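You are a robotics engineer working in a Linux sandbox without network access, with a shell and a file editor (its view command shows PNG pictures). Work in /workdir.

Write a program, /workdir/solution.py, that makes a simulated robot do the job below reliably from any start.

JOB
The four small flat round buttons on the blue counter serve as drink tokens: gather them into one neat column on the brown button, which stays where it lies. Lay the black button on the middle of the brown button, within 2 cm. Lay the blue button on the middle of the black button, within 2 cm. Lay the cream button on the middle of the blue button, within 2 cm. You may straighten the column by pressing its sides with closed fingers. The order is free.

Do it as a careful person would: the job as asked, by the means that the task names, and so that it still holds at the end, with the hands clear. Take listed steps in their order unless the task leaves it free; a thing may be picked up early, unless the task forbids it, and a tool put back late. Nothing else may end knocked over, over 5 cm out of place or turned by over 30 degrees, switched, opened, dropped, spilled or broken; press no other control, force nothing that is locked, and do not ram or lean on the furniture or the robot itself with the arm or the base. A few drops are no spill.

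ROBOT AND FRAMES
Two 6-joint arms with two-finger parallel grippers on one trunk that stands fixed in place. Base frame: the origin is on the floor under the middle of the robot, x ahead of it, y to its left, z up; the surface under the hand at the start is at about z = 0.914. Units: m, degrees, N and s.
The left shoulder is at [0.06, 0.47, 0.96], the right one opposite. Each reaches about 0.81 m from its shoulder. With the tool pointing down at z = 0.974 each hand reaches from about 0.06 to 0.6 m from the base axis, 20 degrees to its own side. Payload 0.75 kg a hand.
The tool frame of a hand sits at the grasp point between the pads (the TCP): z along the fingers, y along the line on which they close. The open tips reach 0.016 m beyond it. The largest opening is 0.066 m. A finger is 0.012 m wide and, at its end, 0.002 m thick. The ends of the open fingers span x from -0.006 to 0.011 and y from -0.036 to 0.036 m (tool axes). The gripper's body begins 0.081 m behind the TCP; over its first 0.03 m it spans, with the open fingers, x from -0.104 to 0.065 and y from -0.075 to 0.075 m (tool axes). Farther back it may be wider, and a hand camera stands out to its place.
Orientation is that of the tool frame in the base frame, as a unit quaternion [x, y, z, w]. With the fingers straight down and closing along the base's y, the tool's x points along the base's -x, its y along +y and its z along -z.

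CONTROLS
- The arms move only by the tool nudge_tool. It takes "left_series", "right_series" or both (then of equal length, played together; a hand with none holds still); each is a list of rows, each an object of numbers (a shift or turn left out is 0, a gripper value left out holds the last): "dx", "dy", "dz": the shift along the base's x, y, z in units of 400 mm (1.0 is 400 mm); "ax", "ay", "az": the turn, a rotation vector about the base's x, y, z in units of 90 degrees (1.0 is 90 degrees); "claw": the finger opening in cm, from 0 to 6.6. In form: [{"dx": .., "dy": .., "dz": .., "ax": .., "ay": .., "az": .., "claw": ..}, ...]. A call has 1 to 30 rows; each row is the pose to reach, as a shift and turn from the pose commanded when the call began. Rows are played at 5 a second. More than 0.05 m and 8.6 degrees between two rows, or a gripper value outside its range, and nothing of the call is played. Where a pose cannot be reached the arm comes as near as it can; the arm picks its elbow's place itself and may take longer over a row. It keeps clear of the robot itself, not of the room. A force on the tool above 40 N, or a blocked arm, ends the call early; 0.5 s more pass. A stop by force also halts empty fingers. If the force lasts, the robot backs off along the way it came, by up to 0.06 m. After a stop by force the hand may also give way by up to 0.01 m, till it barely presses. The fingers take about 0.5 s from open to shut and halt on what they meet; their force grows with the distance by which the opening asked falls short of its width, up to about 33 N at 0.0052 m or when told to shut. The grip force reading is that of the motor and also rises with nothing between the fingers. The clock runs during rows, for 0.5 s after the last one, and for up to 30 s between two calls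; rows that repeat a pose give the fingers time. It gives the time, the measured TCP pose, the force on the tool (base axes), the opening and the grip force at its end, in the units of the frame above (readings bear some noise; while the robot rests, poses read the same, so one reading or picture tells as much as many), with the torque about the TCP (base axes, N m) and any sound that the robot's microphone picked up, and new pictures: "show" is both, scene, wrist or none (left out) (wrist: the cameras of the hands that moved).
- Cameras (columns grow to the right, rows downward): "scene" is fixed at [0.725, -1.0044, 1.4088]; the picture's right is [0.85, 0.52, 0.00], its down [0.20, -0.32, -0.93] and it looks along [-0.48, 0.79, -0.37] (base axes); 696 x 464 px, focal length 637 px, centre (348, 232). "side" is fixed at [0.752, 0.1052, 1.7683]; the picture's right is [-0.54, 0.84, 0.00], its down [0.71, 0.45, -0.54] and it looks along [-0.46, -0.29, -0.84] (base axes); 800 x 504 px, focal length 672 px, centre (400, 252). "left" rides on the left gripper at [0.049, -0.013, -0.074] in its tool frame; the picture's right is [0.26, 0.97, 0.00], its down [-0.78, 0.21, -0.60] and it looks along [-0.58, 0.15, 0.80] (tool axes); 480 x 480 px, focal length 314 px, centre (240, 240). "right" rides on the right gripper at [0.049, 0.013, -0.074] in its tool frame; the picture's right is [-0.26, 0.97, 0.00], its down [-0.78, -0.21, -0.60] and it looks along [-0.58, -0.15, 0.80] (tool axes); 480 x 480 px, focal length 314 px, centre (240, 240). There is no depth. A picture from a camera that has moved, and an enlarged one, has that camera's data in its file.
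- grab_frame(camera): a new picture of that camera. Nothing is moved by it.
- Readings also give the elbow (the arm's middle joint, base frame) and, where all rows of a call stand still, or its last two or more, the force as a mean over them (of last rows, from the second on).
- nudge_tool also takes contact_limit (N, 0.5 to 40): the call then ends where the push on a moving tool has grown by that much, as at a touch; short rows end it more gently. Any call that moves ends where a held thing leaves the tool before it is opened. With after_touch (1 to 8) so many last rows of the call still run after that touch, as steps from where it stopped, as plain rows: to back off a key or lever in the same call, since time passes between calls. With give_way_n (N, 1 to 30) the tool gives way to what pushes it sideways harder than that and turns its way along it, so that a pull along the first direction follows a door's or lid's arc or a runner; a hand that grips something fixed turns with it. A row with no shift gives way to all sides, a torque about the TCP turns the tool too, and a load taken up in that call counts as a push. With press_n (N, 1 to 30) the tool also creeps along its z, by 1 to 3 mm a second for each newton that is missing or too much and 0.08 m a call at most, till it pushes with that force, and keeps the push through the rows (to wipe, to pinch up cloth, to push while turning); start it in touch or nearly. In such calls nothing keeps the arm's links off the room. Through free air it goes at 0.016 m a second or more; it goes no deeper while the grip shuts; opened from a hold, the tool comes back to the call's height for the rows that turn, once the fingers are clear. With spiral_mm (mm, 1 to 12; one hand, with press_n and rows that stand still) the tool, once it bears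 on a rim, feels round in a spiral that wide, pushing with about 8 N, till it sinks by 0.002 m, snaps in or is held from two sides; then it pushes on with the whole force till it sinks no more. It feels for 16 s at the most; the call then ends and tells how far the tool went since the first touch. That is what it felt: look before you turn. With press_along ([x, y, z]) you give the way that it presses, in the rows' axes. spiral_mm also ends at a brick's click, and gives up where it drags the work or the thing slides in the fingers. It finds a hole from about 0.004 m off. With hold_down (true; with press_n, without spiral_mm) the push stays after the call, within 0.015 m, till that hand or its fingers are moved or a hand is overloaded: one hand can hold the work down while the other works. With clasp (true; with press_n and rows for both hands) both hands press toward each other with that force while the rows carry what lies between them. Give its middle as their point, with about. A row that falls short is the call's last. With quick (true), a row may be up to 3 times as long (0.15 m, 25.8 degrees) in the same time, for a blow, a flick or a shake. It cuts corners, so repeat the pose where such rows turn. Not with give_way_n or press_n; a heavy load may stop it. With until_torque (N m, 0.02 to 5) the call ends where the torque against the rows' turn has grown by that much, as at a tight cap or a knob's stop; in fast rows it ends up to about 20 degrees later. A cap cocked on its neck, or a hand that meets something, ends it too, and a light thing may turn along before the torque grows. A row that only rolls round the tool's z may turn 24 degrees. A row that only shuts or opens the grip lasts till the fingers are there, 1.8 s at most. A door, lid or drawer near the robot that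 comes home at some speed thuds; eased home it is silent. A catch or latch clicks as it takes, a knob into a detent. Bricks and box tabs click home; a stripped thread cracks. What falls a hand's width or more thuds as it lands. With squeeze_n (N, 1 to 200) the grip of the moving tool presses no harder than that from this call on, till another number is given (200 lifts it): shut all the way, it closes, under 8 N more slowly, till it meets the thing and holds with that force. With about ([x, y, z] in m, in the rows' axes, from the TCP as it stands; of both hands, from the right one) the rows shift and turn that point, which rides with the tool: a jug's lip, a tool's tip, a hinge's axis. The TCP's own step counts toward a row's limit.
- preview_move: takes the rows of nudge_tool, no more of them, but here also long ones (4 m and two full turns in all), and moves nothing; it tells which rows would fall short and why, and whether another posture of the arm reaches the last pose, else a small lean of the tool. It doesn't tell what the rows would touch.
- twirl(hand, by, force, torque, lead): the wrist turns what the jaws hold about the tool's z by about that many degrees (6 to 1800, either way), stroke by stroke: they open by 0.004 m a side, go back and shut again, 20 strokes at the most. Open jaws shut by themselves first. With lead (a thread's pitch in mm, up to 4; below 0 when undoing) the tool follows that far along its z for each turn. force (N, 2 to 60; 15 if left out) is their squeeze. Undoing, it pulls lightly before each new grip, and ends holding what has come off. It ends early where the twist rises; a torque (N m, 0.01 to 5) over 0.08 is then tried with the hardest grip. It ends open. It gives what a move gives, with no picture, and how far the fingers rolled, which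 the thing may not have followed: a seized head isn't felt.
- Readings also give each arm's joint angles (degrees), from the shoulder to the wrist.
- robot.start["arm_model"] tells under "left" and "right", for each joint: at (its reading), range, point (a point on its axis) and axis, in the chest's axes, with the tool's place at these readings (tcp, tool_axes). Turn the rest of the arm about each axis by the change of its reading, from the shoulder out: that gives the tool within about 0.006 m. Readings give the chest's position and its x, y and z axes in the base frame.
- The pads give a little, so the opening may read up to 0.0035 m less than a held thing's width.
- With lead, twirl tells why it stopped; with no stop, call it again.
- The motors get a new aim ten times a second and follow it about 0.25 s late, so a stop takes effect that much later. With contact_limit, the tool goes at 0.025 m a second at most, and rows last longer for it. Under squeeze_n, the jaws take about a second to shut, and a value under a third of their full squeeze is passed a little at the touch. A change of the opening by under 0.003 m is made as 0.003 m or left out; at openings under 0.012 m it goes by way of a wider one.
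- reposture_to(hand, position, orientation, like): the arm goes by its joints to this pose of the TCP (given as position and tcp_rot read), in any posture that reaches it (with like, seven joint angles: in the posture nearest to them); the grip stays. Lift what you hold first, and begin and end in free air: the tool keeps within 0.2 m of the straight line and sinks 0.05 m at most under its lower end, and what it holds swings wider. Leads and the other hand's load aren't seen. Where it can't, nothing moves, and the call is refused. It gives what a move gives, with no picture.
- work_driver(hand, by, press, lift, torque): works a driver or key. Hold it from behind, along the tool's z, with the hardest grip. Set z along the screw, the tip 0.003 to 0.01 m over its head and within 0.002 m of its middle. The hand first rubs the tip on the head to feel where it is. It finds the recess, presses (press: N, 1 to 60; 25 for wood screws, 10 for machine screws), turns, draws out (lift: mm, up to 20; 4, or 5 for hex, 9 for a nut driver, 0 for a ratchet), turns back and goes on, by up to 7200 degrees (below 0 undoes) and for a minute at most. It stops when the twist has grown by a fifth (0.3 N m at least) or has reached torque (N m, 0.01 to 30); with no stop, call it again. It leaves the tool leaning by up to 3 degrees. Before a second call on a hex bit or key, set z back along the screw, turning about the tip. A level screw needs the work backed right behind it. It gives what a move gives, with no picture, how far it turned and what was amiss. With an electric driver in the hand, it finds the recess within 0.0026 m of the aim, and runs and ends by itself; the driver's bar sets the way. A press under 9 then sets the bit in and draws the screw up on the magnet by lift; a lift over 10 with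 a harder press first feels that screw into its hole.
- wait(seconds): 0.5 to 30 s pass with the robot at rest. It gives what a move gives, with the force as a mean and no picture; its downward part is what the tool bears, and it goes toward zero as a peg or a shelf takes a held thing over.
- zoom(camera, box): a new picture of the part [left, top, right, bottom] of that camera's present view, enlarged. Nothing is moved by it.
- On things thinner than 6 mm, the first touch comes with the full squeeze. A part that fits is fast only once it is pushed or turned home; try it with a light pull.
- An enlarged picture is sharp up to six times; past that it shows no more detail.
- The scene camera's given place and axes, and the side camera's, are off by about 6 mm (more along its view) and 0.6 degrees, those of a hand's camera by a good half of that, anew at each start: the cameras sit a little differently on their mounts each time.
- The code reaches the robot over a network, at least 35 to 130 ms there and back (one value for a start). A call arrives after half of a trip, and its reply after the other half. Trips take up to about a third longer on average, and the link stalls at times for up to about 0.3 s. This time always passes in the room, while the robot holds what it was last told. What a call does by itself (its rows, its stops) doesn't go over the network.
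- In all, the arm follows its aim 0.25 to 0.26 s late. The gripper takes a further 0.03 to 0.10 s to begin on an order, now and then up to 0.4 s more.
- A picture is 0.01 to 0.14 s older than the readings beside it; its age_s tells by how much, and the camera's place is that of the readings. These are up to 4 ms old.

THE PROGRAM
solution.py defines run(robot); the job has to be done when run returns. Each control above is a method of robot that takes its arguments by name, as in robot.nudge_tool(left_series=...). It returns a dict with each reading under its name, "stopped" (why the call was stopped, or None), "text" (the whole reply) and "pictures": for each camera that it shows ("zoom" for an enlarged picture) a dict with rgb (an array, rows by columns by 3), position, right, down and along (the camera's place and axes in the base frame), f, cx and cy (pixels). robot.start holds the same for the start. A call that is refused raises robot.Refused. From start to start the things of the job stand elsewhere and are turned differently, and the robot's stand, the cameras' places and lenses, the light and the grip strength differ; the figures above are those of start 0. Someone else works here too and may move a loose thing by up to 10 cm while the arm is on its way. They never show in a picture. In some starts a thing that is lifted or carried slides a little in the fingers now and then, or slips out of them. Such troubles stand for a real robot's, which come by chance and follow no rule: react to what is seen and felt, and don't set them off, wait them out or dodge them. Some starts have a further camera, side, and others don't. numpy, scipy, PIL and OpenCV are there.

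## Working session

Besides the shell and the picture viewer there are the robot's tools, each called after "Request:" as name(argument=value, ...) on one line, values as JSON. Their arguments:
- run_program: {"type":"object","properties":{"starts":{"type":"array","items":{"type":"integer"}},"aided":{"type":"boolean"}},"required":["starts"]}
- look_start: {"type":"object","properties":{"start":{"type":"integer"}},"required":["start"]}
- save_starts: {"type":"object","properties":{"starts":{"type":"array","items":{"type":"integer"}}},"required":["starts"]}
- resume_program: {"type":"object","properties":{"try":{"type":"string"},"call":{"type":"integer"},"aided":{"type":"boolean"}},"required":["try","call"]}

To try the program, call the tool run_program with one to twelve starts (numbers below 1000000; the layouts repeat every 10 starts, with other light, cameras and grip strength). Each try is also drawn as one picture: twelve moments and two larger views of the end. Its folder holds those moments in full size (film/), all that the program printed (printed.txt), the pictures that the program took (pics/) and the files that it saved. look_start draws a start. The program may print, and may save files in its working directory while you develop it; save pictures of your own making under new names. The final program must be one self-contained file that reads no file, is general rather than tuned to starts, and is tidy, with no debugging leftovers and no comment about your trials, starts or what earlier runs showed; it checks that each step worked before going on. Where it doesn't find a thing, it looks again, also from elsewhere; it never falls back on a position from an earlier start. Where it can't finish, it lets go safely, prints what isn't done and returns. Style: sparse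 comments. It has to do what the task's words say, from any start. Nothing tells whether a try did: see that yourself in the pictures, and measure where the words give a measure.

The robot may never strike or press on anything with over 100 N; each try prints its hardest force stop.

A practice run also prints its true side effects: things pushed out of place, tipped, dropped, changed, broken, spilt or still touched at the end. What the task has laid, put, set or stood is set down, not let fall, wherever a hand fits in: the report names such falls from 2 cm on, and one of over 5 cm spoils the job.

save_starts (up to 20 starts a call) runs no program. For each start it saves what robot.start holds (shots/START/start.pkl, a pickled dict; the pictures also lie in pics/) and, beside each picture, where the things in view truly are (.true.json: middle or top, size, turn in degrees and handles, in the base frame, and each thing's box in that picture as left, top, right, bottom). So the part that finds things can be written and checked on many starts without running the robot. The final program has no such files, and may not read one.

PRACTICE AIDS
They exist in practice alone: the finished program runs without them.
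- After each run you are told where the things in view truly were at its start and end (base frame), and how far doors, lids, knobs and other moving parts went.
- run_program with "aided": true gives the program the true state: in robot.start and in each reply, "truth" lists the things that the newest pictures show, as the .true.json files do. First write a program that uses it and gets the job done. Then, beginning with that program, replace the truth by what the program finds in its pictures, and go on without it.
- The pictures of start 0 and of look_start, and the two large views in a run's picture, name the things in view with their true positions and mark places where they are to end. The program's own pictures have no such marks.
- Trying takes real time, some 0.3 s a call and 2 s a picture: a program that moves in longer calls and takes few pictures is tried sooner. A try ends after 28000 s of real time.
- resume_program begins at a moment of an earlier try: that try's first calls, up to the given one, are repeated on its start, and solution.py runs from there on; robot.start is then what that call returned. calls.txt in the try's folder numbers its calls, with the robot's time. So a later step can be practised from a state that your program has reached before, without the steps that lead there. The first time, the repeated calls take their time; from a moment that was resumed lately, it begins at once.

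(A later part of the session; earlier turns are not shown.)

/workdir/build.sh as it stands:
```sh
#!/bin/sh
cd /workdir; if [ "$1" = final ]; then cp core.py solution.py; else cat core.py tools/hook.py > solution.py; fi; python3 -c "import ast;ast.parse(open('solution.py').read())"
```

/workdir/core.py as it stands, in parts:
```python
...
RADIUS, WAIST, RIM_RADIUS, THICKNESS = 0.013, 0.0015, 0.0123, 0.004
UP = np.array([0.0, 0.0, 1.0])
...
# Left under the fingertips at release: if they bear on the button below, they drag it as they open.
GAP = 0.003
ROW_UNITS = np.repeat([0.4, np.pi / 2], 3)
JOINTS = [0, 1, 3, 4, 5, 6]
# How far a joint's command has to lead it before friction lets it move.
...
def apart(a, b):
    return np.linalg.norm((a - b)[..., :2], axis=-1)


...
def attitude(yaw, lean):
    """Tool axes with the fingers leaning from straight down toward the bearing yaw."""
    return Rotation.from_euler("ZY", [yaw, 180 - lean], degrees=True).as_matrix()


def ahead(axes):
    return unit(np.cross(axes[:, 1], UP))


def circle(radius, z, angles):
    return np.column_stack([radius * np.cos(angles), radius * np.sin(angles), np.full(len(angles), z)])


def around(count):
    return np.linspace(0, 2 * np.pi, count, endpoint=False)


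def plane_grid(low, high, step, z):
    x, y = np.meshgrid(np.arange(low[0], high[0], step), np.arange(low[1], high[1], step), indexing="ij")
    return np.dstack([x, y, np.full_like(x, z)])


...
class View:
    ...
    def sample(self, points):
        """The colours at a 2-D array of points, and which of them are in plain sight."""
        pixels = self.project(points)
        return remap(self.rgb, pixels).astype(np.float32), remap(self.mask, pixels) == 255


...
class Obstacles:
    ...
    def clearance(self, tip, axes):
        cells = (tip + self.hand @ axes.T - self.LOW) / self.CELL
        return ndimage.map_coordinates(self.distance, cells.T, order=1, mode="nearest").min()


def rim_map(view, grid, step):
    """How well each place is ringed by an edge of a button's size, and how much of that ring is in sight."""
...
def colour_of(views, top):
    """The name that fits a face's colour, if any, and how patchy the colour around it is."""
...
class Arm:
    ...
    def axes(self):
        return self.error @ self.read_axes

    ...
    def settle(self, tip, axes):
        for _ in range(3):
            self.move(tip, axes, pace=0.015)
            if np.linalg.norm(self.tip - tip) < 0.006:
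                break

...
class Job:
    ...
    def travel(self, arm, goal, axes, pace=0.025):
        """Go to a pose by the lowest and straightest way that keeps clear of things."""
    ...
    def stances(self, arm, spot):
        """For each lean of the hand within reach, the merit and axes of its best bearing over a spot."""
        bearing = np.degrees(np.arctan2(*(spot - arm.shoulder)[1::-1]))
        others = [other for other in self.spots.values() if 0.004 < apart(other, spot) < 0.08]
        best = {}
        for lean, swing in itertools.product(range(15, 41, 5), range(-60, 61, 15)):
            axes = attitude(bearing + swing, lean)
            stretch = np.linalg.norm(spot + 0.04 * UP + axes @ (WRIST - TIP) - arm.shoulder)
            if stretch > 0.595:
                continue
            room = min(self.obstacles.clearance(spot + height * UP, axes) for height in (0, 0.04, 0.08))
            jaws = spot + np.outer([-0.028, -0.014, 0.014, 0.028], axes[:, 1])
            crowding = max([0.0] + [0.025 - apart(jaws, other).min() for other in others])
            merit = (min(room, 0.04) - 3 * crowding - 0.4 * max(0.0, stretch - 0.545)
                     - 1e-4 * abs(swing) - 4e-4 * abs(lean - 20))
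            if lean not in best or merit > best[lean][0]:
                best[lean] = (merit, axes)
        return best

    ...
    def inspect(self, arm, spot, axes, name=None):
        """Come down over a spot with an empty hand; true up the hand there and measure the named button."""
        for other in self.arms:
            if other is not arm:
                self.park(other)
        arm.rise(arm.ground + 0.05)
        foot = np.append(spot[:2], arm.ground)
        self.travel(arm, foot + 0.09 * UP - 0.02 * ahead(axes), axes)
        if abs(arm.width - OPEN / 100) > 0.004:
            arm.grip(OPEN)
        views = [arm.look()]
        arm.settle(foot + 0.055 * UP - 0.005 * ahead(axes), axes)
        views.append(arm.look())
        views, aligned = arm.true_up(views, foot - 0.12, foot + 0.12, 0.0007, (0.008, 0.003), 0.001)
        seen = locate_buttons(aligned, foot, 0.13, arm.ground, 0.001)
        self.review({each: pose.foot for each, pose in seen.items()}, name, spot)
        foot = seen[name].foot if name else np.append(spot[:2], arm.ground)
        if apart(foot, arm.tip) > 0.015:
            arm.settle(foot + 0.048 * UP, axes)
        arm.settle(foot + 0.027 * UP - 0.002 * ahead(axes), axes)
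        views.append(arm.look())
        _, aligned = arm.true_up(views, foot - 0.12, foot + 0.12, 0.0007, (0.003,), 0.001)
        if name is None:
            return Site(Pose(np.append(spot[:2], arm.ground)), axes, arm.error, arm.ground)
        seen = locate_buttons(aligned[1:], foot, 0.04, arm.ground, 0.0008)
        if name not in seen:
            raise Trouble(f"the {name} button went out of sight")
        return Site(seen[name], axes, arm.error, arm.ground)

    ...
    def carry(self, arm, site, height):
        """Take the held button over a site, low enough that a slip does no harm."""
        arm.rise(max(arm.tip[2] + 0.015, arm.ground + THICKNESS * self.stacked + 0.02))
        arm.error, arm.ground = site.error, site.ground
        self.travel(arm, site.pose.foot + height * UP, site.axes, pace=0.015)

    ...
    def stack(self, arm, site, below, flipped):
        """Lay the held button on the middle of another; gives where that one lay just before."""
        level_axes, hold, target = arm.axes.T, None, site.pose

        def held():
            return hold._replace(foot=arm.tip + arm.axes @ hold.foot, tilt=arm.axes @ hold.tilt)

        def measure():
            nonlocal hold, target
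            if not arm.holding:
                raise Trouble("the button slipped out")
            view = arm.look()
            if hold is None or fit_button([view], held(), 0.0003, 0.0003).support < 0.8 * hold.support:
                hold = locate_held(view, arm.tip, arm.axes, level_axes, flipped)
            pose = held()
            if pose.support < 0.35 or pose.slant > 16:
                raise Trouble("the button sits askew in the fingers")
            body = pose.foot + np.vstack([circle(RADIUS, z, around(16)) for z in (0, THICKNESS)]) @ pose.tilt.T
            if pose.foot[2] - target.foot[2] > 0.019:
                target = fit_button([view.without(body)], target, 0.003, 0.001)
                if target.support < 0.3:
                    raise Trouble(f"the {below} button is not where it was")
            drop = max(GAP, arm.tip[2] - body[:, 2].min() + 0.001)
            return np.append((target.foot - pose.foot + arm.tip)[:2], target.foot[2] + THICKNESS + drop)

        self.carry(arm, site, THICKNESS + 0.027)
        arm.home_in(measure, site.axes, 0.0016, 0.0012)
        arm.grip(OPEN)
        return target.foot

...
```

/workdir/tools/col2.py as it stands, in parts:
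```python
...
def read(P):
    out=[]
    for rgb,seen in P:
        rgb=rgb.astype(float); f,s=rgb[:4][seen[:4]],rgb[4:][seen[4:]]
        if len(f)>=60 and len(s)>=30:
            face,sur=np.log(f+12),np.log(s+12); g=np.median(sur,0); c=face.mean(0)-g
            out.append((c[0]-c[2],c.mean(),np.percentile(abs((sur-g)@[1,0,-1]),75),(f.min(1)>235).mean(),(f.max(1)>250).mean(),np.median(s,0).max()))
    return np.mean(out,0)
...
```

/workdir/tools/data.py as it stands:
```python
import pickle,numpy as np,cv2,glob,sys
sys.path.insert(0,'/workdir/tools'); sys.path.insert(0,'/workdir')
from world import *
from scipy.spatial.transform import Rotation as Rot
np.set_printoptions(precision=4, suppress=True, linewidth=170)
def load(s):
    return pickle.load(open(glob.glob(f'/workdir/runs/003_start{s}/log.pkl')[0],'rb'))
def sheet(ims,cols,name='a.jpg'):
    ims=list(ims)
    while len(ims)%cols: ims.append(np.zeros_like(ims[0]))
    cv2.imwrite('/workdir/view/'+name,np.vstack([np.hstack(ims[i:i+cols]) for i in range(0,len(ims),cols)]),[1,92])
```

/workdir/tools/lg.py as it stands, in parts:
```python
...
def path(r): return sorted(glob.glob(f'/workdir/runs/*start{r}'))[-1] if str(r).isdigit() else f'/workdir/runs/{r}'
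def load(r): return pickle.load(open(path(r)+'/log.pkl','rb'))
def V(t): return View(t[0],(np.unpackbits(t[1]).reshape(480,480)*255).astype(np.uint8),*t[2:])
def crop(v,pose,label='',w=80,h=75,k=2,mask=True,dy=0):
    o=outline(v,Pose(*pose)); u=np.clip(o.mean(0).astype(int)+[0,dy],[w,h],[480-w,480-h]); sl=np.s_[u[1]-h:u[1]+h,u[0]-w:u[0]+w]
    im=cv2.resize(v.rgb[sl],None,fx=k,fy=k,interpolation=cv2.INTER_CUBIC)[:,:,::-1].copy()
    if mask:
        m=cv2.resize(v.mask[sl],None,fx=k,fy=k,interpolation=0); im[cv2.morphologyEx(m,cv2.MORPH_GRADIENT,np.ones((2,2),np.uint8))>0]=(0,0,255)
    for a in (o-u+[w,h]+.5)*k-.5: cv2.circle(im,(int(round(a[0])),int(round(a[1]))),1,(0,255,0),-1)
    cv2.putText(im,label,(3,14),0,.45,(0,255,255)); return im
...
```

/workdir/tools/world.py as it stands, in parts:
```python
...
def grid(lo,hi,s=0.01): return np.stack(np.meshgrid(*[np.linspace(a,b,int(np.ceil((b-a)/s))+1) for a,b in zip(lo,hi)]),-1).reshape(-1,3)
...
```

Request:
run_program(starts=[116,115,105,114,62])

```text
start 116: the program ran to its end; ended at 342 s after 158 calls; force stops 0; side effects: none; picture: runs/017_start116/film.png
truly, at the start (base frame, m): coat button middle [0.47, -0.008, 0.916], turned -21.0 degrees; coat button middle [0.375, 0.033, 0.916], turned 145.0 degrees; coat button middle [0.463, 0.157, 0.916], turned -104.0 degrees; coat button middle [0.553, 0.089, 0.916], turned -107.0 degrees; slow cooker heat dial middle [0.503, 0.33, 0.966], turned to 210.0 degrees (shut 210.0, open 0.0); tea towel middle [0.391, 0.38, 0.917], its own corners [[0.486, 0.518, 0.915], [0.48, 0.519, 0.917], [0.48, 0.509, 0.918], [0.483, 0.507, 0.919]], 27% lying open; egg middle [0.4, -0.24, 0.939], turned 90.0 degrees; egg dish middle [0.4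, -0.24, 0.925], turned 90.0 degrees; slow cooker lid middle [0.633, 0.33, 1.119], turned -90.0 degrees; slow cooker middle [0.633, 0.33, 1.004], turned -90.0 degrees; soda flask middle [0.625, -0.1, 1.063], turned 90.0 degrees; small measuring beaker middle [0.4, -0.38, 0.952], turned 90.0 degrees; linen top drawer middle [0.513, 0.311, 0.76], slid to -0.0 (shut 0.0, open 0.4); soda maker sealing collar middle [0.613, -0.1, 1.208], slid to 0.0 (shut 0.0, open 0.008); canning drawer middle [0.513, -0.172, 0.76], slid to 0.0 (shut 0.0, open 0.4); soda maker middle [0.68, -0.1, 1.104], turned -90.0 degrees
truly, at the end (base frame, m): coat button middle [0.373, 0.031, 0.92], turned -8.0 degrees; coat button middle [0.375, 0.033, 0.916], turned 145.0 degrees; coat button middle [0.373, 0.031, 0.924], turned -152.0 degrees; coat button middle [0.372, 0.031, 0.928], turned -153.0 degrees; small measuring beaker middle [0.4, -0.38, 0.952], turned 90.0 degrees; tea towel middle [0.391, 0.38, 0.917], its own corners [[0.486, 0.518, 0.915], [0.48, 0.519, 0.917], [0.48, 0.509, 0.918], [0.483, 0.507, 0.919]], 27% lying open; snack bowl middle [0.39, -0.6, 0.94], turned 90.0 degrees; egg middle [0.4, -0.24, 0.939], turned 90.0 degrees; egg dish middle [0.4, -0.24, 0.925], turned 90.0 degrees; egg cooker start button middle [0.533, -0.388, 0.936], slid to -0.0 (shut 0.0, open 0.002); egg cooker lid middle [0.618, -0.4, 1.045], turned to -0.0 degrees (shut 0.0, open 100.0); slow cooker lid middle [0.633, 0.33, 1.119], turned -90.0 degrees; egg cooker middle [0.626, -0.4, 0.956], turned -90.0 degrees; slow cooker middle [0.633, 0.33, 1.004], turned -90.0 degrees; cup of popcorn kernels middle [0.4, -0.79, 0.949], turned 90.0 degrees
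truly, parts that move: slow cooker heat dial turns from 210 (shut) to 0 (open) degrees: 210 at the start, 210 to 210 on the way, 210 at the end; linen top drawer slides from 0 (shut) to 400 (open) mm: -0 at the start, -0 to -0 on the way, -0 at the end; soda maker sealing collar slides from 0 (shut) to 8 (open) mm: 0 at the start, 0 to 0 on the way, 0 at the end; canning drawer slides from 0 (shut) to 400 (open) mm: 0 at the start, 0 to 0 on the way, 0 at the end; soda maker gas button slides from 0 (shut) to 11 (open) mm: -0 at the start, -0 to -0 on the way, -0 at the end; egg cooker lid turns from 0 (shut) to 100 (open) degrees: -0 at the start, -0 to -0 on the way, -0 at the end; egg cooker start button slides from 0 (shut) to 2 (open) mm: -0 at the start, -0 to -0 on the way, -0 at the end
Done: the black, blue and cream buttons stand on the brown one.
calls 159 cpu 121

start 115: the program ran to its end; ended at 426 s after 219 calls; force stops 0; side effects: none; picture: runs/017_start115/film.png
truly, at the start (base frame, m): coat button middle [0.465, -0.097, 0.916], turned 79.0 degrees; coat button middle [0.397, -0.028, 0.916], turned -36.0 degrees; coat button middle [0.456, 0.102, 0.916], turned -59.0 degrees; coat button middle [0.489, -0.022, 0.916], turned 146.0 degrees; egg middle [0.4, -0.34, 0.939], turned 90.0 degrees; egg dish middle [0.4, -0.34, 0.925], turned 90.0 degrees; tea towel middle [0.391, 0.28, 0.917], its own corners [[0.486, 0.418, 0.915], [0.48, 0.419, 0.917], [0.48, 0.409, 0.918], [0.483, 0.407, 0.919]], 27% lying open; slow cooker heat dial middle [0.503, 0.23, 0.966], turned to 210.0 degrees (shut 210.0, open 0.0); soda flask middle [0.625, -0.2, 1.063], turned 90.0 degrees; soda maker sealing collar middle [0.613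, -0.2, 1.208], slid to 0.0 (shut 0.0, open 0.008); slow cooker lid middle [0.633, 0.23, 1.119], turned -90.0 degrees; canning drawer middle [0.513, -0.272, 0.76], slid to 0.0 (shut 0.0, open 0.4); slow cooker middle [0.633, 0.23, 1.004], turned -90.0 degrees; linen top drawer middle [0.513, 0.211, 0.76], slid to -0.0 (shut 0.0, open 0.4); soda maker middle [0.68, -0.2, 1.104], turned -90.0 degrees; egg cooker start button middle [0.533, -0.488, 0.936], slid to -0.0 (shut 0.0, open 0.002)
truly, at the end (base frame, m): coat button middle [0.397, -0.027, 0.92], turned 77.0 degrees; coat button middle [0.397, -0.028, 0.916], turned -36.0 degrees; coat button middle [0.395, -0.027, 0.924], turned -58.0 degrees; coat button middle [0.394, -0.028, 0.928], turned 155.0 degrees; small measuring beaker middle [0.4, -0.48, 0.952], turned 90.0 degrees; egg middle [0.4, -0.34, 0.939], turned 90.0 degrees; egg dish middle [0.4, -0.34, 0.925], turned 90.0 degrees; tea towel middle [0.391, 0.28, 0.917], its own corners [[0.486, 0.418, 0.915], [0.48, 0.419, 0.917], [0.48, 0.409, 0.918], [0.483, 0.407, 0.919]], 27% lying open; egg cooker start button middle [0.533, -0.488, 0.936], slid to -0.0 (shut 0.0, open 0.002); slow cooker heat dial middle [0.503, 0.23, 0.966], turned to 210.0 degrees (shut 210.0, open 0.0); snack bowl middle [0.39, -0.7, 0.94], turned 90.0 degrees; egg cooker lid middle [0.618, -0.5, 1.045], turned to -0.0 degrees (shut 0.0, open 100.0); egg cooker middle [0.626, -0.5, 0.956], turned -90.0 degrees; slow cooker lid middle [0.633, 0.23, 1.119], turned -90.0 degrees; soda maker sealing collar middle [0.613, -0.2, 1.208], slid to 0.0 (shut 0.0, open 0.008); soda flask middle [0.625, -0.2, 1.063], turned 90.0 degrees
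truly, parts that move: slow cooker heat dial turns from 210 (shut) to 0 (open) degrees: 210 at the start, 210 to 210 on the way, 210 at the end; soda maker sealing collar slides from 0 (shut) to 8 (open) mm: 0 at the start, 0 to 0 on the way, 0 at the end; canning drawer slides from 0 (shut) to 400 (open) mm: 0 at the start, 0 to 0 on the way, 0 at the end; linen top drawer slides from 0 (shut) to 400 (open) mm: -0 at the start, -0 to -0 on the way, -0 at the end; egg cooker start button slides from 0 (shut) to 2 (open) mm: -0 at the start, -0 to -0 on the way, -0 at the end; egg cooker lid turns from 0 (shut) to 100 (open) degrees: -0 at the start, -0 to -0 on the way, -0 at the end; linen middle drawer slides from 0 (shut) to 400 (open) mm: -0 at the start, -0 to -0 on the way, -0 at the end
Looking again: the blue button is not where it was.
Done: the black, blue and cream buttons stand on the brown one.
calls 220 cpu 137

start 105: the program ran to its end; ended at 521 s after 224 calls; force stops 0; side effects: none; picture: runs/017_start105/film.png
truly, at the start (base frame, m): coat button middle [0.465, -0.097, 0.916], turned 79.0 degrees; coat button middle [0.397, -0.028, 0.916], turned -36.0 degrees; coat button middle [0.456, 0.102, 0.916], turned -59.0 degrees; coat button middle [0.489, -0.022, 0.916], turned 146.0 degrees; snack bowl middle [0.39, -0.7, 0.94], turned 90.0 degrees; cup of popcorn kernels middle [0.4, -0.89, 0.949], turned 90.0 degrees; tea towel middle [0.391, 0.28, 0.917], its own corners [[0.485, 0.418, 0.915], [0.48, 0.419, 0.917], [0.48, 0.409, 0.918], [0.483, 0.408, 0.919]], 27% lying open; slow cooker heat dial middle [0.503, 0.23, 0.966], turned to 210.0 degrees (shut 210.0, open 0.0); small measuring beaker middle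 [0.4, -0.48, 0.952], turned 90.0 degrees; slow cooker lid middle [0.633, 0.23, 1.119], turned -90.0 degrees; egg cooker lid middle [0.618, -0.5, 1.045], turned to -0.0 degrees (shut 0.0, open 100.0); egg middle [0.67, -0.751, 0.948], turned -161.0 degrees; tub drawer middle [0.513, -0.755, 0.76], slid to 0.0 (shut 0.0, open 0.4); slow cooker middle [0.633, 0.23, 1.004], turned -90.0 degrees; egg middle [0.703, -0.757, 0.981], turned -42.0 degrees; big popcorn bowl middle [0.462, -1.08, 0.974], turned 90.0 degrees
truly, at the end (base frame, m): coat button middle [0.397, -0.028, 0.92], turned 78.0 degrees; coat button middle [0.397, -0.028, 0.916], turned -36.0 degrees; coat button middle [0.396, -0.029, 0.924], turned 7.0 degrees; coat button middle [0.395, -0.028, 0.928], turned 170.0 degrees; small measuring beaker middle [0.4, -0.48, 0.952], turned 90.0 degrees; egg middle [0.4, -0.34, 0.939], turned 90.0 degrees; egg dish middle [0.4, -0.34, 0.925], turned 90.0 degrees; tea towel middle [0.391, 0.28, 0.917], its own corners [[0.485, 0.418, 0.915], [0.48, 0.419, 0.917], [0.48, 0.409, 0.918], [0.483, 0.408, 0.919]], 27% lying open; egg cooker start button middle [0.533, -0.488, 0.936], slid to -0.0 (shut 0.0, open 0.002); slow cooker heat dial middle [0.503, 0.23, 0.966], turned to 210.0 degrees (shut 210.0, open 0.0); snack bowl middle [0.39, -0.7, 0.94], turned 90.0 degrees; egg cooker lid middle [0.618, -0.5, 1.045], turned to -0.0 degrees (shut 0.0, open 100.0); egg cooker middle [0.626, -0.5, 0.956], turned -90.0 degrees; slow cooker lid middle [0.633, 0.23, 1.119], turned -90.0 degrees; soda maker sealing collar middle [0.613, -0.2, 1.208], slid to 0.0 (shut 0.0, open 0.008); soda flask middle [0.625, -0.2, 1.063], turned 90.0 degrees
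truly, parts that move: slow cooker heat dial turns from 210 (shut) to 0 (open) degrees: 210 at the start, 210 to 210 on the way, 210 at the end; egg cooker lid turns from 0 (shut) to 100 (open) degrees: -0 at the start, -0 to -0 on the way, -0 at the end; tub drawer slides from 0 (shut) to 400 (open) mm: 0 at the start, 0 to 0 on the way, 0 at the end; soda maker sealing collar slides from 0 (shut) to 8 (open) mm: 0 at the start, 0 to 0 on the way, 0 at the end; egg cooker start button slides from 0 (shut) to 2 (open) mm: -0 at the start, -0 to -0 on the way, -0 at the end; soda maker gas button slides from 0 (shut) to 11 (open) mm: -0 at the start, -0 to -0 on the way, -0 at the end; canning drawer slides from 0 (shut) to 400 (open) mm: 0 at the start, 0 to 0 on the way, 0 at the end; linen top drawer slides from 0 (shut) to 400 (open) mm: -0 at the start, -0 to -0 on the way, -0 at the end
Looking again: the blue button does not lie on the middle of the black one.
Looking again: the blue button is in the way.
Done: the black, blue and cream buttons stand on the brown one.
calls 225 cpu 229

start 114: the program ran to its end; ended at 316 s after 176 calls; force stops 0; side effects: none; picture: runs/017_start114/film.png
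truly, at the start (base frame, m): coat button middle [0.456, 0.003, 0.916], turned -133.0 degrees; coat button middle [0.422, 0.12, 0.916], turned 130.0 degrees; coat button middle [0.481, 0.231, 0.916], turned 28.0 degrees; coat button middle [0.576, 0.122, 0.916], turned -61.0 degrees; egg middle [0.4, -0.14, 0.939], turned 90.0 degrees; egg dish middle [0.4, -0.14, 0.925], turned 90.0 degrees; small measuring beaker middle [0.4, -0.28, 0.952], turned 90.0 degrees; soda flask middle [0.625, 0.0, 1.063], turned 90.0 degrees; soda maker sealing collar middle [0.613, 0.0, 1.208], slid to 0.0 (shut 0.0, open 0.008); slow cooker heat dial middle [0.503, 0.43, 0.966], turned to 210.0 degrees (shut 210.0, open 0.0); egg cooker start button middle [0.533, -0.288, 0.936], slid to -0.0 (shut 0.0, open 0.002); canning drawer middle [0.513, -0.072, 0.76], slid to 0.0 (shut 0.0, open 0.4); tea towel middle [0.391, 0.48, 0.917], its own corners [[0.486, 0.618, 0.915], [0.48, 0.619, 0.917], [0.48, 0.609, 0.918], [0.483, 0.607, 0.919]], 27% lying open; slow cooker lid middle [0.633, 0.43, 1.119], turned -90.0 degrees; egg cooker lid middle [0.618, -0.3, 1.045], turned to -0.0 degrees (shut 0.0, open 100.0); soda maker middle [0.68, 0.0, 1.104], turned -90.0 degrees
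truly, at the end (base frame, m): coat button middle [0.42, 0.122, 0.92], turned -126.0 degrees; coat button middle [0.422, 0.12, 0.916], turned 130.0 degrees; coat button middle [0.417, 0.123, 0.924], turned 14.0 degrees; coat button middle [0.418, 0.123, 0.928], turned -63.0 degrees; snack bowl middle [0.39, -0.5, 0.94], turned 90.0 degrees; tea towel middle [0.391, 0.48, 0.917], its own corners [[0.486, 0.618, 0.915], [0.48, 0.619, 0.917], [0.48, 0.609, 0.918], [0.483, 0.607, 0.919]], 27% lying open; small measuring beaker middle [0.4, -0.28, 0.952], turned 90.0 degrees; slow cooker heat dial middle [0.503, 0.43, 0.966], turned to 210.0 degrees (shut 210.0, open 0.0); cup of popcorn kernels middle [0.4, -0.69, 0.949], turned 90.0 degrees; egg cooker start button middle [0.533, -0.288, 0.936], slid to -0.0 (shut 0.0, open 0.002); slow cooker lid middle [0.633, 0.43, 1.119], turned -90.0 degrees; egg middle [0.4, -0.14, 0.939], turned 90.0 degrees; egg cooker lid middle [0.618, -0.3, 1.045], turned to -0.0 degrees (shut 0.0, open 100.0); egg dish middle [0.4, -0.14, 0.925], turned 90.0 degrees; slow cooker middle [0.633, 0.43, 1.004], turned -90.0 degrees; egg cooker middle [0.626, -0.3, 0.956], turned -90.0 degrees
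truly, parts that move: soda maker sealing collar slides from 0 (shut) to 8 (open) mm: 0 at the start, 0 to 0 on the way, 0 at the end; slow cooker heat dial turns from 210 (shut) to 0 (open) degrees: 210 at the start, 210 to 210 on the way, 210 at the end; egg cooker start button slides from 0 (shut) to 2 (open) mm: -0 at the start, -0 to -0 on the way, -0 at the end; canning drawer slides from 0 (shut) to 400 (open) mm: 0 at the start, 0 to 0 on the way, 0 at the end; egg cooker lid turns from 0 (shut) to 100 (open) degrees: -0 at the start, -0 to -0 on the way, -0 at the end; soda maker gas button slides from 0 (shut) to 11 (open) mm: -0 at the start, -0 to -0 on the way, -0 at the end; linen top drawer slides from 0 (shut) to 400 (open) mm: -0 at the start, -0 to -0 on the way, -0 at the end
Done: the black, blue and cream buttons stand on the brown one.
calls 177 cpu 88

start 62: the program ran to its end; ended at 296 s after 157 calls; force stops 0; side effects: none; picture: runs/017_start62/film.png
truly, at the start (base frame, m): coat button middle [0.417, -0.065, 0.916], turned 77.0 degrees; coat button middle [0.388, 0.065, 0.916], turned -16.0 degrees; coat button middle [0.463, 0.137, 0.916], turned 102.0 degrees; coat button middle [0.479, 0.004, 0.916], turned -156.0 degrees; cup of popcorn kernels middle [0.4, -0.79, 0.949], turned 90.0 degrees; snack bowl middle [0.39, -0.6, 0.94], turned 90.0 degrees; big popcorn bowl middle [0.462, -0.98, 0.974], turned 90.0 degrees; tea towel middle [0.391, 0.38, 0.917], its own corners [[0.486, 0.518, 0.915], [0.48, 0.519, 0.917], [0.48, 0.509, 0.918], [0.483, 0.507, 0.919]], 27% lying open; slow cooker heat dial middle [0.503, 0.33, 0.966], turned to 210.0 degrees (shut 210.0, open 0.0); small measuring beaker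 middle [0.4, -0.38, 0.952], turned 90.0 degrees; tub drawer middle [0.513, -0.655, 0.76], slid to 0.0 (shut 0.0, open 0.4); egg middle [0.669, -0.651, 0.948], turned -161.0 degrees; egg middle [0.703, -0.657, 0.981], turned -42.0 degrees; egg middle [0.702, -0.68, 0.949], turned 89.0 degrees; cereal bowl middle [0.7, -0.65, 0.948], turned 90.0 degrees; egg middle [0.7, -0.618, 0.954], turned -33.0 degrees
truly, at the end (base frame, m): coat button middle [0.389, 0.065, 0.92], turned 66.0 degrees; coat button middle [0.388, 0.065, 0.916], turned -16.0 degrees; coat button middle [0.39, 0.066, 0.924], turned 64.0 degrees; coat button middle [0.39, 0.067, 0.928], turned -157.0 degrees; small measuring beaker middle [0.4, -0.38, 0.952], turned 90.0 degrees; tea towel middle [0.391, 0.38, 0.917], its own corners [[0.486, 0.518, 0.915], [0.48, 0.519, 0.917], [0.48, 0.509, 0.918], [0.483, 0.507, 0.919]], 27% lying open; snack bowl middle [0.39, -0.6, 0.94], turned 90.0 degrees; egg middle [0.4, -0.24, 0.939], turned 90.0 degrees; slow cooker heat dial middle [0.503, 0.33, 0.966], turned to 210.0 degrees (shut 210.0, open 0.0); egg dish middle [0.4, -0.24, 0.925], turned 90.0 degrees; egg cooker start button middle [0.533, -0.388, 0.936], slid to -0.0 (shut 0.0, open 0.002); egg cooker lid middle [0.618, -0.4, 1.045], turned to -0.0 degrees (shut 0.0, open 100.0); slow cooker lid middle [0.633, 0.33, 1.119], turned -90.0 degrees; egg cooker middle [0.626, -0.4, 0.956], turned -90.0 degrees; slow cooker middle [0.633, 0.33, 1.004], turned -90.0 degrees; cup of popcorn kernels middle [0.4, -0.79, 0.949], turned 90.0 degrees
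truly, parts that move: slow cooker heat dial turns from 210 (shut) to 0 (open) degrees: 210 at the start, 210 to 210 on the way, 210 at the end; tub drawer slides from 0 (shut) to 400 (open) mm: 0 at the start, 0 to 0 on the way, 0 at the end; egg cooker start button slides from 0 (shut) to 2 (open) mm: -0 at the start, -0 to -0 on the way, -0 at the end; egg cooker lid turns from 0 (shut) to 100 (open) degrees: -0 at the start, -0 to -0 on the way, -0 at the end; soda maker sealing collar slides from 0 (shut) to 8 (open) mm: 0 at the start, 0 to 0 on the way, 0 at the end; soda maker gas button slides from 0 (shut) to 11 (open) mm: -0 at the start, -0 to -0 on the way, -0 at the end; canning drawer slides from 0 (shut) to 400 (open) mm: 0 at the start, 0 to 0 on the way, 0 at the end; linen top drawer slides from 0 (shut) to 400 (open) mm: -0 at the start, -0 to -0 on the way, -0 at the end
Done: the black, blue and cream buttons stand on the brown one.
calls 158 cpu 95
```

```bash
cd /workdir; python3 tools/tab.py 17 | sed -n '1,5p;11,17p' | cut -c1-175; grep -n -B7 -A3 "  ! inspect" runs/017_start115/trace.txt | grep -E "seen|found|!|align" | cut -c1-170; python3 - <<'EOF'
import sys; sys.path.insert(0,'/workdir/tools')
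from lg import *
L,F=load('017_start115'); T=[]
for k,i,v,a,o in F:
    if k=='find' and len(a[2])==4 and 'blue' not in o and 80<i<125:
        vs=[V(w) for w in v]; grid=plane_grid(a[0],a[1],a[3],a[2][0]+THICKNESS); t=sum(rim_map(w,grid,a[3]) for w in vs); sc=t[...,0]/np.maximum(t[...,1],1.2)
        sc*=apart(grid,(a[0]+a[1])/2)<.03; top=grid.reshape(-1,3)[sc.argmax()]
        pts = top + np.array([circle(r / 1000, 0, around(24)) for r in (2, 7, 9, 10.5, 21, 27, 33, 39)])
        print(i,sc.max().round(2),top.round(3),colour_of(vs,top),[w.sample(pts)[0][:4].mean(1).round().astype(int).tolist() for w in vs][-1],[np.median(w.sample(pts)[0][4:],(0,1)) for w in vs][-1])
        if top[1]>.05: T+=[crop(w,(top-THICKNESS*UP,),str(i),w=60,h=50) for w in vs]
sheet(T,4)
EOF
```

```text
17_start105 ['! inspect the blue button is in the way']
   r black lean 20 pinch n3 z0.4 w0.0236 | lay n5 gap 2.9 top 31 [4.2,-0.0,-1.3]t0/0.68 [3.1,-0.0,-1.0]t0/0.50 shift ahead -0.3 side -0.8 z 3.7
   r blue  lean 40 pinch n3 z-0.4 w0.0236 | lay n6 gap 6.8 top 36 [5.7,-0.6,-5.8]t0/0.87 shift ahead -5.0 side 2.4 z 4.4
   r black lean 20 pinch n4 z8.3 w0.0253 | lay n5 gap -0.3 top 23  shift ahead 18.3 side 55.4 z 2.8
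   r blue  lean 20 pinch n3 z0.9 w0.0252 | lay n8 gap 4.1 top 33 [1.1,-0.2,-1.3]t0/0.66 shift ahead -1.6 side 0.1 z 5.7
   l cream lean 30 pinch n3 z1.5 w0.0235 | lay n18 gap 2.8 top 44 [2.7,0.7,-1.0]t0/0.86 [2.7,0.8,-1.2]t0/0.67 shift ahead -0.7 side -0.3 z 4.4
   Fmax 20
17_start115 ['! inspect the blue button is not where it was']
   r black lean 20 pinch n3 z0.5 w0.0235 | lay n5 gap 2.8 top 31 [4.9,-0.3,-1.3]t0/1.22 [4.8,-0.4,-1.2]t0/0.98 shift ahead -0.2 side 0.4 z 3.5
   r blue  lean 35 pinch n7 z1.5 w0.0235 | lay n6 gap 4.7 top 38 [5.0,-0.6,-3.3]t0/1.40 shift ahead -0.6 side 1.3 z 3.5
   r cream lean 20 pinch n4 z0.5 w0.0248 | lay n6 gap 2.5 top 38 [1.2,-0.4,-0.5]t0/1.18 shift ahead -3.2 side 0.3 z 5.5
   Fmax 31
98-  align [0.59,0.3,-1.27] -6.0
99-  found {}
100-  seen {}
101:  ! inspect the blue button is not where it was
82 0.45 [ 0.401 -0.029  0.923] ('black', np.float64(0.017414569854736328)) [[115, 103, 102], [125, 112, 111], [131, 117, 116], [132, 119, 118]] [207.  197.5 207. ]
84 0.47 [ 0.403 -0.028  0.923] ('black', np.float64(0.01654958724975586)) [[97, 86, 84], [102, 91, 90], [105, 93, 92], [106, 94, 93]] [197.5 189.  198. ]
89 0.3 [0.454 0.106 0.912] ('blue', np.float64(0.024912238121032715)) [[81, 100, 155], [58, 73, 112], [56, 69, 105], [57, 66, 96]] [94.5 89.5 93. ]
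```

View /workdir/view/a.jpg

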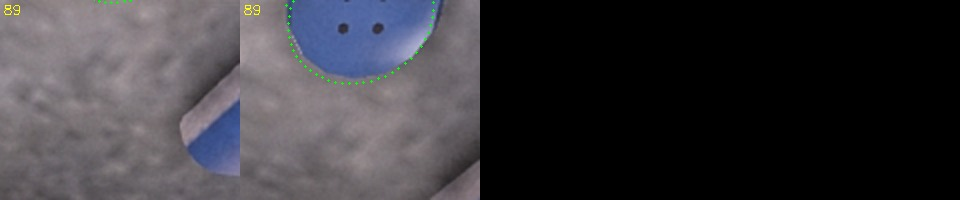

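```bash
cd /workdir; cp core.py tools/core_v4.py; python3 - <<'EOF'
s=open('core.py').read()
def rep(a,b,n=1):
    global s
    assert s.count(a)==n,(a,s.count(a)); s=s.replace(a,b)
rep('''def circle(radius, z, angles):
''','''def hover(foot, axes, height):
    """A place for the fingertips above a spot, drawn back along the fingers so that the spot stays in the picture."""
    return foot + HOVER * UP - 0.002 * ahead(axes) + (height - HOVER) * axes[:, 2] / axes[2, 2]


def circle(radius, z, angles):
''')
rep('''GAP = 0.003
''','''GAP = 0.003
HOVER = 0.027
''')
rep('''            room = min(self.obstacles.clearance(spot + height * UP, axes) for height in (0, 0.04, 0.08))
''','''            room = min(self.obstacles.clearance(tip, axes)
                       for tip in (spot, spot + 0.04 * UP, spot + 0.08 * UP, hover(spot, axes, 0.07)))
''')
rep("self.travel(arm, foot + 0.09 * UP - 0.02 * ahead(axes), axes)","self.travel(arm, hover(foot, axes, 0.09), axes)")
rep("arm.settle(foot + 0.055 * UP - 0.005 * ahead(axes), axes)","arm.settle(hover(foot, axes, 0.055), axes)")
rep('''        if apart(foot, arm.tip) > 0.015:
            arm.settle(foot + 0.048 * UP, axes)
        arm.settle(foot + 0.027 * UP - 0.002 * ahead(axes), axes)
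''','''        if apart(hover(foot, axes, 0.055), arm.tip) > 0.013:
            arm.settle(hover(foot, axes, 0.048), axes)
        arm.settle(hover(foot, axes, HOVER), axes)
''')
rep("self.carry(arm, site, THICKNESS + 0.027)","self.carry(arm, site, THICKNESS + HOVER)")
open('core.py','w').write(s)
import sys; sys.path.insert(0,'.'); sys.dont_write_bytecode=True
from core import *
for L in (15,20,30,40): print(L,[ (hover(np.zeros(3),attitude(0,L),h)*1000).round().tolist() for h in (.09,.055,.027)])
EOF
awk 'length>120' core.py; ./build.sh
```

```text
15 [[-19.0, 0.0, 90.0], [-10.0, 0.0, 55.0], [-2.0, 0.0, 27.0]]
20 [[-25.0, 0.0, 90.0], [-12.0, 0.0, 55.0], [-2.0, 0.0, 27.0]]
30 [[-38.0, 0.0, 90.0], [-18.0, 0.0, 55.0], [-2.0, 0.0, 27.0]]
40 [[-55.0, 0.0, 90.0], [-25.0, 0.0, 55.0], [-2.0, 0.0, 27.0]]
```

Request:
run_program(starts=[115,112,109,107])

```text
start 115: the program ran to its end; ended at 828 s after 332 calls; force stops 0; side effects: none; picture: runs/018_start115/film.png
truly, at the start (base frame, m): coat button middle [0.465, -0.097, 0.916], turned 79.0 degrees; coat button middle [0.397, -0.028, 0.916], turned -36.0 degrees; coat button middle [0.456, 0.102, 0.916], turned -59.0 degrees; coat button middle [0.489, -0.022, 0.916], turned 146.0 degrees; egg middle [0.4, -0.34, 0.939], turned 90.0 degrees; egg dish middle [0.4, -0.34, 0.925], turned 90.0 degrees; tea towel middle [0.391, 0.28, 0.917], its own corners [[0.486, 0.418, 0.915], [0.48, 0.419, 0.917], [0.48, 0.409, 0.918], [0.483, 0.407, 0.919]], 27% lying open; slow cooker heat dial middle [0.503, 0.23, 0.966], turned to 210.0 degrees (shut 210.0, open 0.0); soda flask middle [0.625, -0.2, 1.063], turned 90.0 degrees; soda maker sealing collar middle [0.613, -0.2, 1.208], slid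 to 0.0 (shut 0.0, open 0.008); slow cooker lid middle [0.633, 0.23, 1.119], turned -90.0 degrees; canning drawer middle [0.513, -0.272, 0.76], slid to 0.0 (shut 0.0, open 0.4); slow cooker middle [0.633, 0.23, 1.004], turned -90.0 degrees; linen top drawer middle [0.513, 0.211, 0.76], slid to -0.0 (shut 0.0, open 0.4); soda maker middle [0.68, -0.2, 1.104], turned -90.0 degrees; egg cooker start button middle [0.533, -0.488, 0.936], slid to -0.0 (shut 0.0, open 0.002)
truly, at the end (base frame, m): coat button middle [0.395, -0.027, 0.92], turned 77.0 degrees; coat button middle [0.397, -0.028, 0.916], turned -37.0 degrees; coat button middle [0.394, -0.026, 0.924], turned -81.0 degrees; coat button middle [0.394, -0.027, 0.928], turned 168.0 degrees; small measuring beaker middle [0.4, -0.48, 0.952], turned 90.0 degrees; egg middle [0.4, -0.34, 0.939], turned 90.0 degrees; egg dish middle [0.4, -0.34, 0.925], turned 90.0 degrees; tea towel middle [0.391, 0.28, 0.917], its own corners [[0.486, 0.418, 0.915], [0.48, 0.419, 0.917], [0.48, 0.409, 0.918], [0.483, 0.407, 0.919]], 27% lying open; egg cooker start button middle [0.533, -0.488, 0.936], slid to -0.0 (shut 0.0, open 0.002); slow cooker heat dial middle [0.503, 0.23, 0.966], turned to 210.0 degrees (shut 210.0, open 0.0); snack bowl middle [0.39, -0.7, 0.94], turned 90.0 degrees; egg cooker lid middle [0.618, -0.5, 1.045], turned to -0.0 degrees (shut 0.0, open 100.0); egg cooker middle [0.626, -0.5, 0.956], turned -90.0 degrees; slow cooker lid middle [0.633, 0.23, 1.119], turned -90.0 degrees; soda maker sealing collar middle [0.613, -0.2, 1.208], slid to 0.0 (shut 0.0, open 0.008); soda flask middle [0.625, -0.2, 1.063], turned 90.0 degrees
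truly, parts that move: slow cooker heat dial turns from 210 (shut) to 0 (open) degrees: 210 at the start, 210 to 210 on the way, 210 at the end; soda maker sealing collar slides from 0 (shut) to 8 (open) mm: 0 at the start, 0 to 0 on the way, 0 at the end; canning drawer slides from 0 (shut) to 400 (open) mm: 0 at the start, 0 to 0 on the way, 0 at the end; linen top drawer slides from 0 (shut) to 400 (open) mm: -0 at the start, -0 to -0 on the way, -0 at the end; egg cooker start button slides from 0 (shut) to 2 (open) mm: -0 at the start, -0 to -0 on the way, -0 at the end; egg cooker lid turns from 0 (shut) to 100 (open) degrees: -0 at the start, -0 to -0 on the way, -0 at the end; linen middle drawer slides from 0 (shut) to 400 (open) mm: -0 at the start, -0 to -0 on the way, -0 at the end
Looking again: stopped in row 5 (right hand): the held thing left the tool; the commanded pose is now the measured one.
Looking again: the cream button is in the way.
Looking again: the fingers missed the cream button.
Looking again: the cream button is in the way.
Looking again: the blue button has come off the column.
Looking again: the blue button is in the way.
Done: the black, blue and cream buttons stand on the brown one.
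calls 333 cpu 370

start 112: the program ran to its end; ended at 378 s after 161 calls; force stops 0; side effects: none; picture: runs/018_start112/film.png
truly, at the start (base frame, m): coat button middle [0.417, -0.065, 0.916], turned 77.0 degrees; coat button middle [0.388, 0.065, 0.916], turned -16.0 degrees; coat button middle [0.463, 0.137, 0.916], turned 102.0 degrees; coat button middle [0.479, 0.004, 0.916], turned -156.0 degrees; slow cooker heat dial middle [0.503, 0.33, 0.966], turned to 210.0 degrees (shut 210.0, open 0.0); tea towel middle [0.391, 0.38, 0.917], its own corners [[0.485, 0.518, 0.915], [0.48, 0.519, 0.917], [0.48, 0.509, 0.918], [0.483, 0.508, 0.919]], 27% lying open; egg middle [0.4, -0.24, 0.939], turned 90.0 degrees; egg dish middle [0.4, -0.24, 0.925], turned 90.0 degrees; slow cooker lid middle [0.633, 0.33, 1.119], turned -90.0 degrees; slow cooker middle [0.633, 0.33, 1.004], turned -90.0 degrees; small measuring beaker middle [0.4, -0.38, 0.952], turned 90.0 degrees; soda flask middle [0.625, -0.1, 1.063], turned 90.0 degrees; linen top drawer middle [0.513, 0.311, 0.76], slid to -0.0 (shut 0.0, open 0.4); soda maker sealing collar middle [0.613, -0.1, 1.208], slid to 0.0 (shut 0.0, open 0.008); canning drawer middle [0.513, -0.172, 0.76], slid to 0.0 (shut 0.0, open 0.4); egg cooker start button middle [0.533, -0.388, 0.936], slid to -0.0 (shut 0.0, open 0.002)
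truly, at the end (base frame, m): coat button middle [0.387, 0.065, 0.92], turned 84.0 degrees; coat button middle [0.388, 0.065, 0.916], turned -16.0 degrees; coat button middle [0.388, 0.066, 0.924], turned 106.0 degrees; coat button middle [0.388, 0.067, 0.928], turned -157.0 degrees; small measuring beaker middle [0.4, -0.38, 0.952], turned 90.0 degrees; tea towel middle [0.391, 0.38, 0.917], its own corners [[0.485, 0.518, 0.915], [0.48, 0.519, 0.917], [0.48, 0.509, 0.918], [0.483, 0.508, 0.919]], 27% lying open; snack bowl middle [0.39, -0.6, 0.94], turned 90.0 degrees; slow cooker heat dial middle [0.503, 0.33, 0.966], turned to 210.0 degrees (shut 210.0, open 0.0); egg middle [0.4, -0.24, 0.939], turned 90.0 degrees; egg dish middle [0.4, -0.24, 0.925], turned 90.0 degrees; egg cooker start button middle [0.533, -0.388, 0.936], slid to -0.0 (shut 0.0, open 0.002); egg cooker lid middle [0.618, -0.4, 1.045], turned to -0.0 degrees (shut 0.0, open 100.0); slow cooker lid middle [0.633, 0.33, 1.119], turned -90.0 degrees; egg cooker middle [0.626, -0.4, 0.956], turned -90.0 degrees; slow cooker middle [0.633, 0.33, 1.004], turned -90.0 degrees; cup of popcorn kernels middle [0.4, -0.79, 0.949], turned 90.0 degrees
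truly, parts that move: slow cooker heat dial turns from 210 (shut) to 0 (open) degrees: 210 at the start, 210 to 210 on the way, 210 at the end; linen top drawer slides from 0 (shut) to 400 (open) mm: -0 at the start, -0 to -0 on the way, -0 at the end; soda maker sealing collar slides from 0 (shut) to 8 (open) mm: 0 at the start, 0 to 0 on the way, 0 at the end; canning drawer slides from 0 (shut) to 400 (open) mm: 0 at the start, 0 to 0 on the way, 0 at the end; egg cooker start button slides from 0 (shut) to 2 (open) mm: -0 at the start, -0 to -0 on the way, -0 at the end; soda maker gas button slides from 0 (shut) to 11 (open) mm: -0 at the start, -0 to -0 on the way, -0 at the end; egg cooker lid turns from 0 (shut) to 100 (open) degrees: -0 at the start, -0 to -0 on the way, -0 at the end
Done: the black, blue and cream buttons stand on the brown one.
calls 162 cpu 153

start 109: the program ran to its end; ended at 445 s after 203 calls; force stops 0; side effects: none; picture: runs/018_start109/film.png
truly, at the start (base frame, m): coat button middle [0.496, -0.177, 0.916], turned -56.0 degrees; coat button middle [0.448, 0.046, 0.916], turned 71.0 degrees; coat button middle [0.507, 0.134, 0.916], turned -46.0 degrees; coat button middle [0.542, -0.125, 0.916], turned 74.0 degrees; snack bowl middle [0.44, -0.65, 0.94], turned 90.0 degrees; cup of popcorn kernels middle [0.45, -0.84, 0.949], turned 90.0 degrees; tea towel middle [0.441, 0.33, 0.917], its own corners [[0.535, 0.468, 0.915], [0.53, 0.469, 0.917], [0.53, 0.459, 0.918], [0.533, 0.458, 0.919]], 27% lying open; small measuring beaker middle [0.45, -0.43, 0.952], turned 90.0 degrees; slow cooker heat dial middle [0.553, 0.28, 0.966], turned to 210.0 degrees (shut 210.0, open 0.0); big popcorn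 bowl middle [0.512, -1.03, 0.974], turned 90.0 degrees; tub drawer middle [0.563, -0.705, 0.76], slid to 0.0 (shut 0.0, open 0.4); egg cooker start button middle [0.583, -0.438, 0.936], slid to -0.0 (shut 0.0, open 0.002); egg middle [0.45, -0.29, 0.939], turned 90.0 degrees; egg middle [0.72, -0.701, 0.948], turned -161.0 degrees; egg dish middle [0.45, -0.29, 0.925], turned 90.0 degrees; egg middle [0.753, -0.707, 0.981], turned -42.0 degrees
truly, at the end (base frame, m): coat button middle [0.449, 0.046, 0.92], turned -19.0 degrees; coat button middle [0.448, 0.046, 0.916], turned 71.0 degrees; coat button middle [0.447, 0.047, 0.924], turned -67.0 degrees; coat button middle [0.447, 0.045, 0.928], turned 120.0 degrees; small measuring beaker middle [0.45, -0.43, 0.952], turned 90.0 degrees; tea towel middle [0.441, 0.33, 0.917], its own corners [[0.535, 0.468, 0.915], [0.53, 0.469, 0.917], [0.53, 0.459, 0.918], [0.533, 0.458, 0.919]], 27% lying open; egg middle [0.45, -0.29, 0.939], turned 90.0 degrees; egg dish middle [0.45, -0.29, 0.925], turned 90.0 degrees; snack bowl middle [0.44, -0.65, 0.94], turned 90.0 degrees; slow cooker heat dial middle [0.553, 0.28, 0.966], turned to 210.0 degrees (shut 210.0, open 0.0); egg cooker start button middle [0.583, -0.438, 0.936], slid to -0.0 (shut 0.0, open 0.002); egg cooker lid middle [0.668, -0.45, 1.045], turned to -0.0 degrees (shut 0.0, open 100.0); slow cooker lid middle [0.683, 0.28, 1.119], turned -90.0 degrees; egg cooker middle [0.676, -0.45, 0.956], turned -90.0 degrees
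truly, parts that move: slow cooker heat dial turns from 210 (shut) to 0 (open) degrees: 210 at the start, 210 to 210 on the way, 210 at the end; tub drawer slides from 0 (shut) to 400 (open) mm: 0 at the start, 0 to 0 on the way, 0 at the end; egg cooker start button slides from 0 (shut) to 2 (open) mm: -0 at the start, -0 to -0 on the way, -0 at the end; egg cooker lid turns from 0 (shut) to 100 (open) degrees: -0 at the start, -0 to -0 on the way, -0 at the end; soda maker sealing collar slides from 0 (shut) to 8 (open) mm: 0 at the start, 0 to 0 on the way, 0 at the end; canning drawer slides from 0 (shut) to 400 (open) mm: 0 at the start, 0 to 0 on the way, 0 at the end; linen top drawer slides from 0 (shut) to 400 (open) mm: -0 at the start, -0 to -0 on the way, -0 at the end; soda maker gas button slides from 0 (shut) to 11 (open) mm: -0 at the start, -0 to -0 on the way, -0 at the end
Looking again: stopped in row 14 (right hand): the held thing left the tool; the commanded pose is now the measured one.
Looking again: the black button has moved.
Done: the black, blue and cream buttons stand on the brown one.
calls 204 cpu 134

start 107: the program ran to its end; ended at 309 s after 157 calls; force stops 0; side effects: none; picture: runs/018_start107/film.png
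truly, at the start (base frame, m): coat button middle [0.5, -0.26, 0.916], turned -25.0 degrees; coat button middle [0.315, -0.144, 0.916], turned -11.0 degrees; coat button middle [0.406, -0.001, 0.916], turned -126.0 degrees; coat button middle [0.576, -0.171, 0.916], turned 18.0 degrees; egg middle [0.4, -0.44, 0.939], turned 90.0 degrees; tea towel middle [0.391, 0.18, 0.917], its own corners [[0.486, 0.318, 0.915], [0.48, 0.319, 0.917], [0.48, 0.309, 0.918], [0.483, 0.307, 0.919]], 27% lying open; egg dish middle [0.4, -0.44, 0.925], turned 90.0 degrees; slow cooker heat dial middle [0.503, 0.13, 0.966], turned to 210.0 degrees (shut 210.0, open 0.0); soda flask middle [0.625, -0.3, 1.063], turned 90.0 degrees; soda maker sealing collar middle [0.613, -0.3, 1.208], slid to 0.0 (shut 0.0, open 0.008); small measuring beaker middle [0.4, -0.58, 0.952], turned 90.0 degrees; slow cooker lid middle [0.633, 0.13, 1.119], turned -90.0 degrees; slow cooker middle [0.633, 0.13, 1.004], turned -90.0 degrees; canning drawer middle [0.513, -0.372, 0.76], slid to 0.0 (shut 0.0, open 0.4); soda maker middle [0.68, -0.3, 1.104], turned -90.0 degrees; linen top drawer middle [0.513, 0.111, 0.76], slid to -0.0 (shut 0.0, open 0.4)
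truly, at the end (base frame, m): coat button middle [0.316, -0.144, 0.92], turned -2.0 degrees; coat button middle [0.315, -0.144, 0.916], turned -11.0 degrees; coat button middle [0.317, -0.142, 0.924], turned -123.0 degrees; coat button middle [0.316, -0.144, 0.928], turned 75.0 degrees; egg middle [0.4, -0.44, 0.939], turned 90.0 degrees; egg dish middle [0.4, -0.44, 0.925], turned 90.0 degrees; small measuring beaker middle [0.4, -0.58, 0.952], turned 90.0 degrees; tea towel middle [0.391, 0.18, 0.917], its own corners [[0.486, 0.318, 0.915], [0.48, 0.319, 0.917], [0.48, 0.309, 0.918], [0.483, 0.307, 0.919]], 27% lying open; egg cooker start button middle [0.533, -0.588, 0.936], slid to -0.0 (shut 0.0, open 0.002); soda maker sealing collar middle [0.613, -0.3, 1.208], slid to 0.0 (shut 0.0, open 0.008); soda flask middle [0.625, -0.3, 1.063], turned 90.0 degrees; egg cooker lid middle [0.618, -0.6, 1.045], turned to -0.0 degrees (shut 0.0, open 100.0); slow cooker heat dial middle [0.503, 0.13, 0.966], turned to 210.0 degrees (shut 210.0, open 0.0); egg cooker middle [0.626, -0.6, 0.956], turned -90.0 degrees; canning drawer middle [0.513, -0.372, 0.76], slid to 0.0 (shut 0.0, open 0.4); soda maker gas button middle [0.65, -0.3, 1.313], slid to -0.0 (shut 0.0, open 0.011)
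truly, parts that move: slow cooker heat dial turns from 210 (shut) to 0 (open) degrees: 210 at the start, 210 to 210 on the way, 210 at the end; soda maker sealing collar slides from 0 (shut) to 8 (open) mm: 0 at the start, 0 to 0 on the way, 0 at the end; canning drawer slides from 0 (shut) to 400 (open) mm: 0 at the start, 0 to 0 on the way, 0 at the end; linen top drawer slides from 0 (shut) to 400 (open) mm: -0 at the start, -0 to -0 on the way, -0 at the end; soda maker gas button slides from 0 (shut) to 11 (open) mm: -0 at the start, -0 to -0 on the way, -0 at the end; egg cooker start button slides from 0 (shut) to 2 (open) mm: -0 at the start, -0 to -0 on the way, -0 at the end; egg cooker lid turns from 0 (shut) to 100 (open) degrees: -0 at the start, -0 to -0 on the way, -0 at the end; linen middle drawer slides from 0 (shut) to 400 (open) mm: -0 at the start, -0 to -0 on the way, -0 at the end
Done: the black, blue and cream buttons stand on the brown one.
calls 158 cpu 103
```

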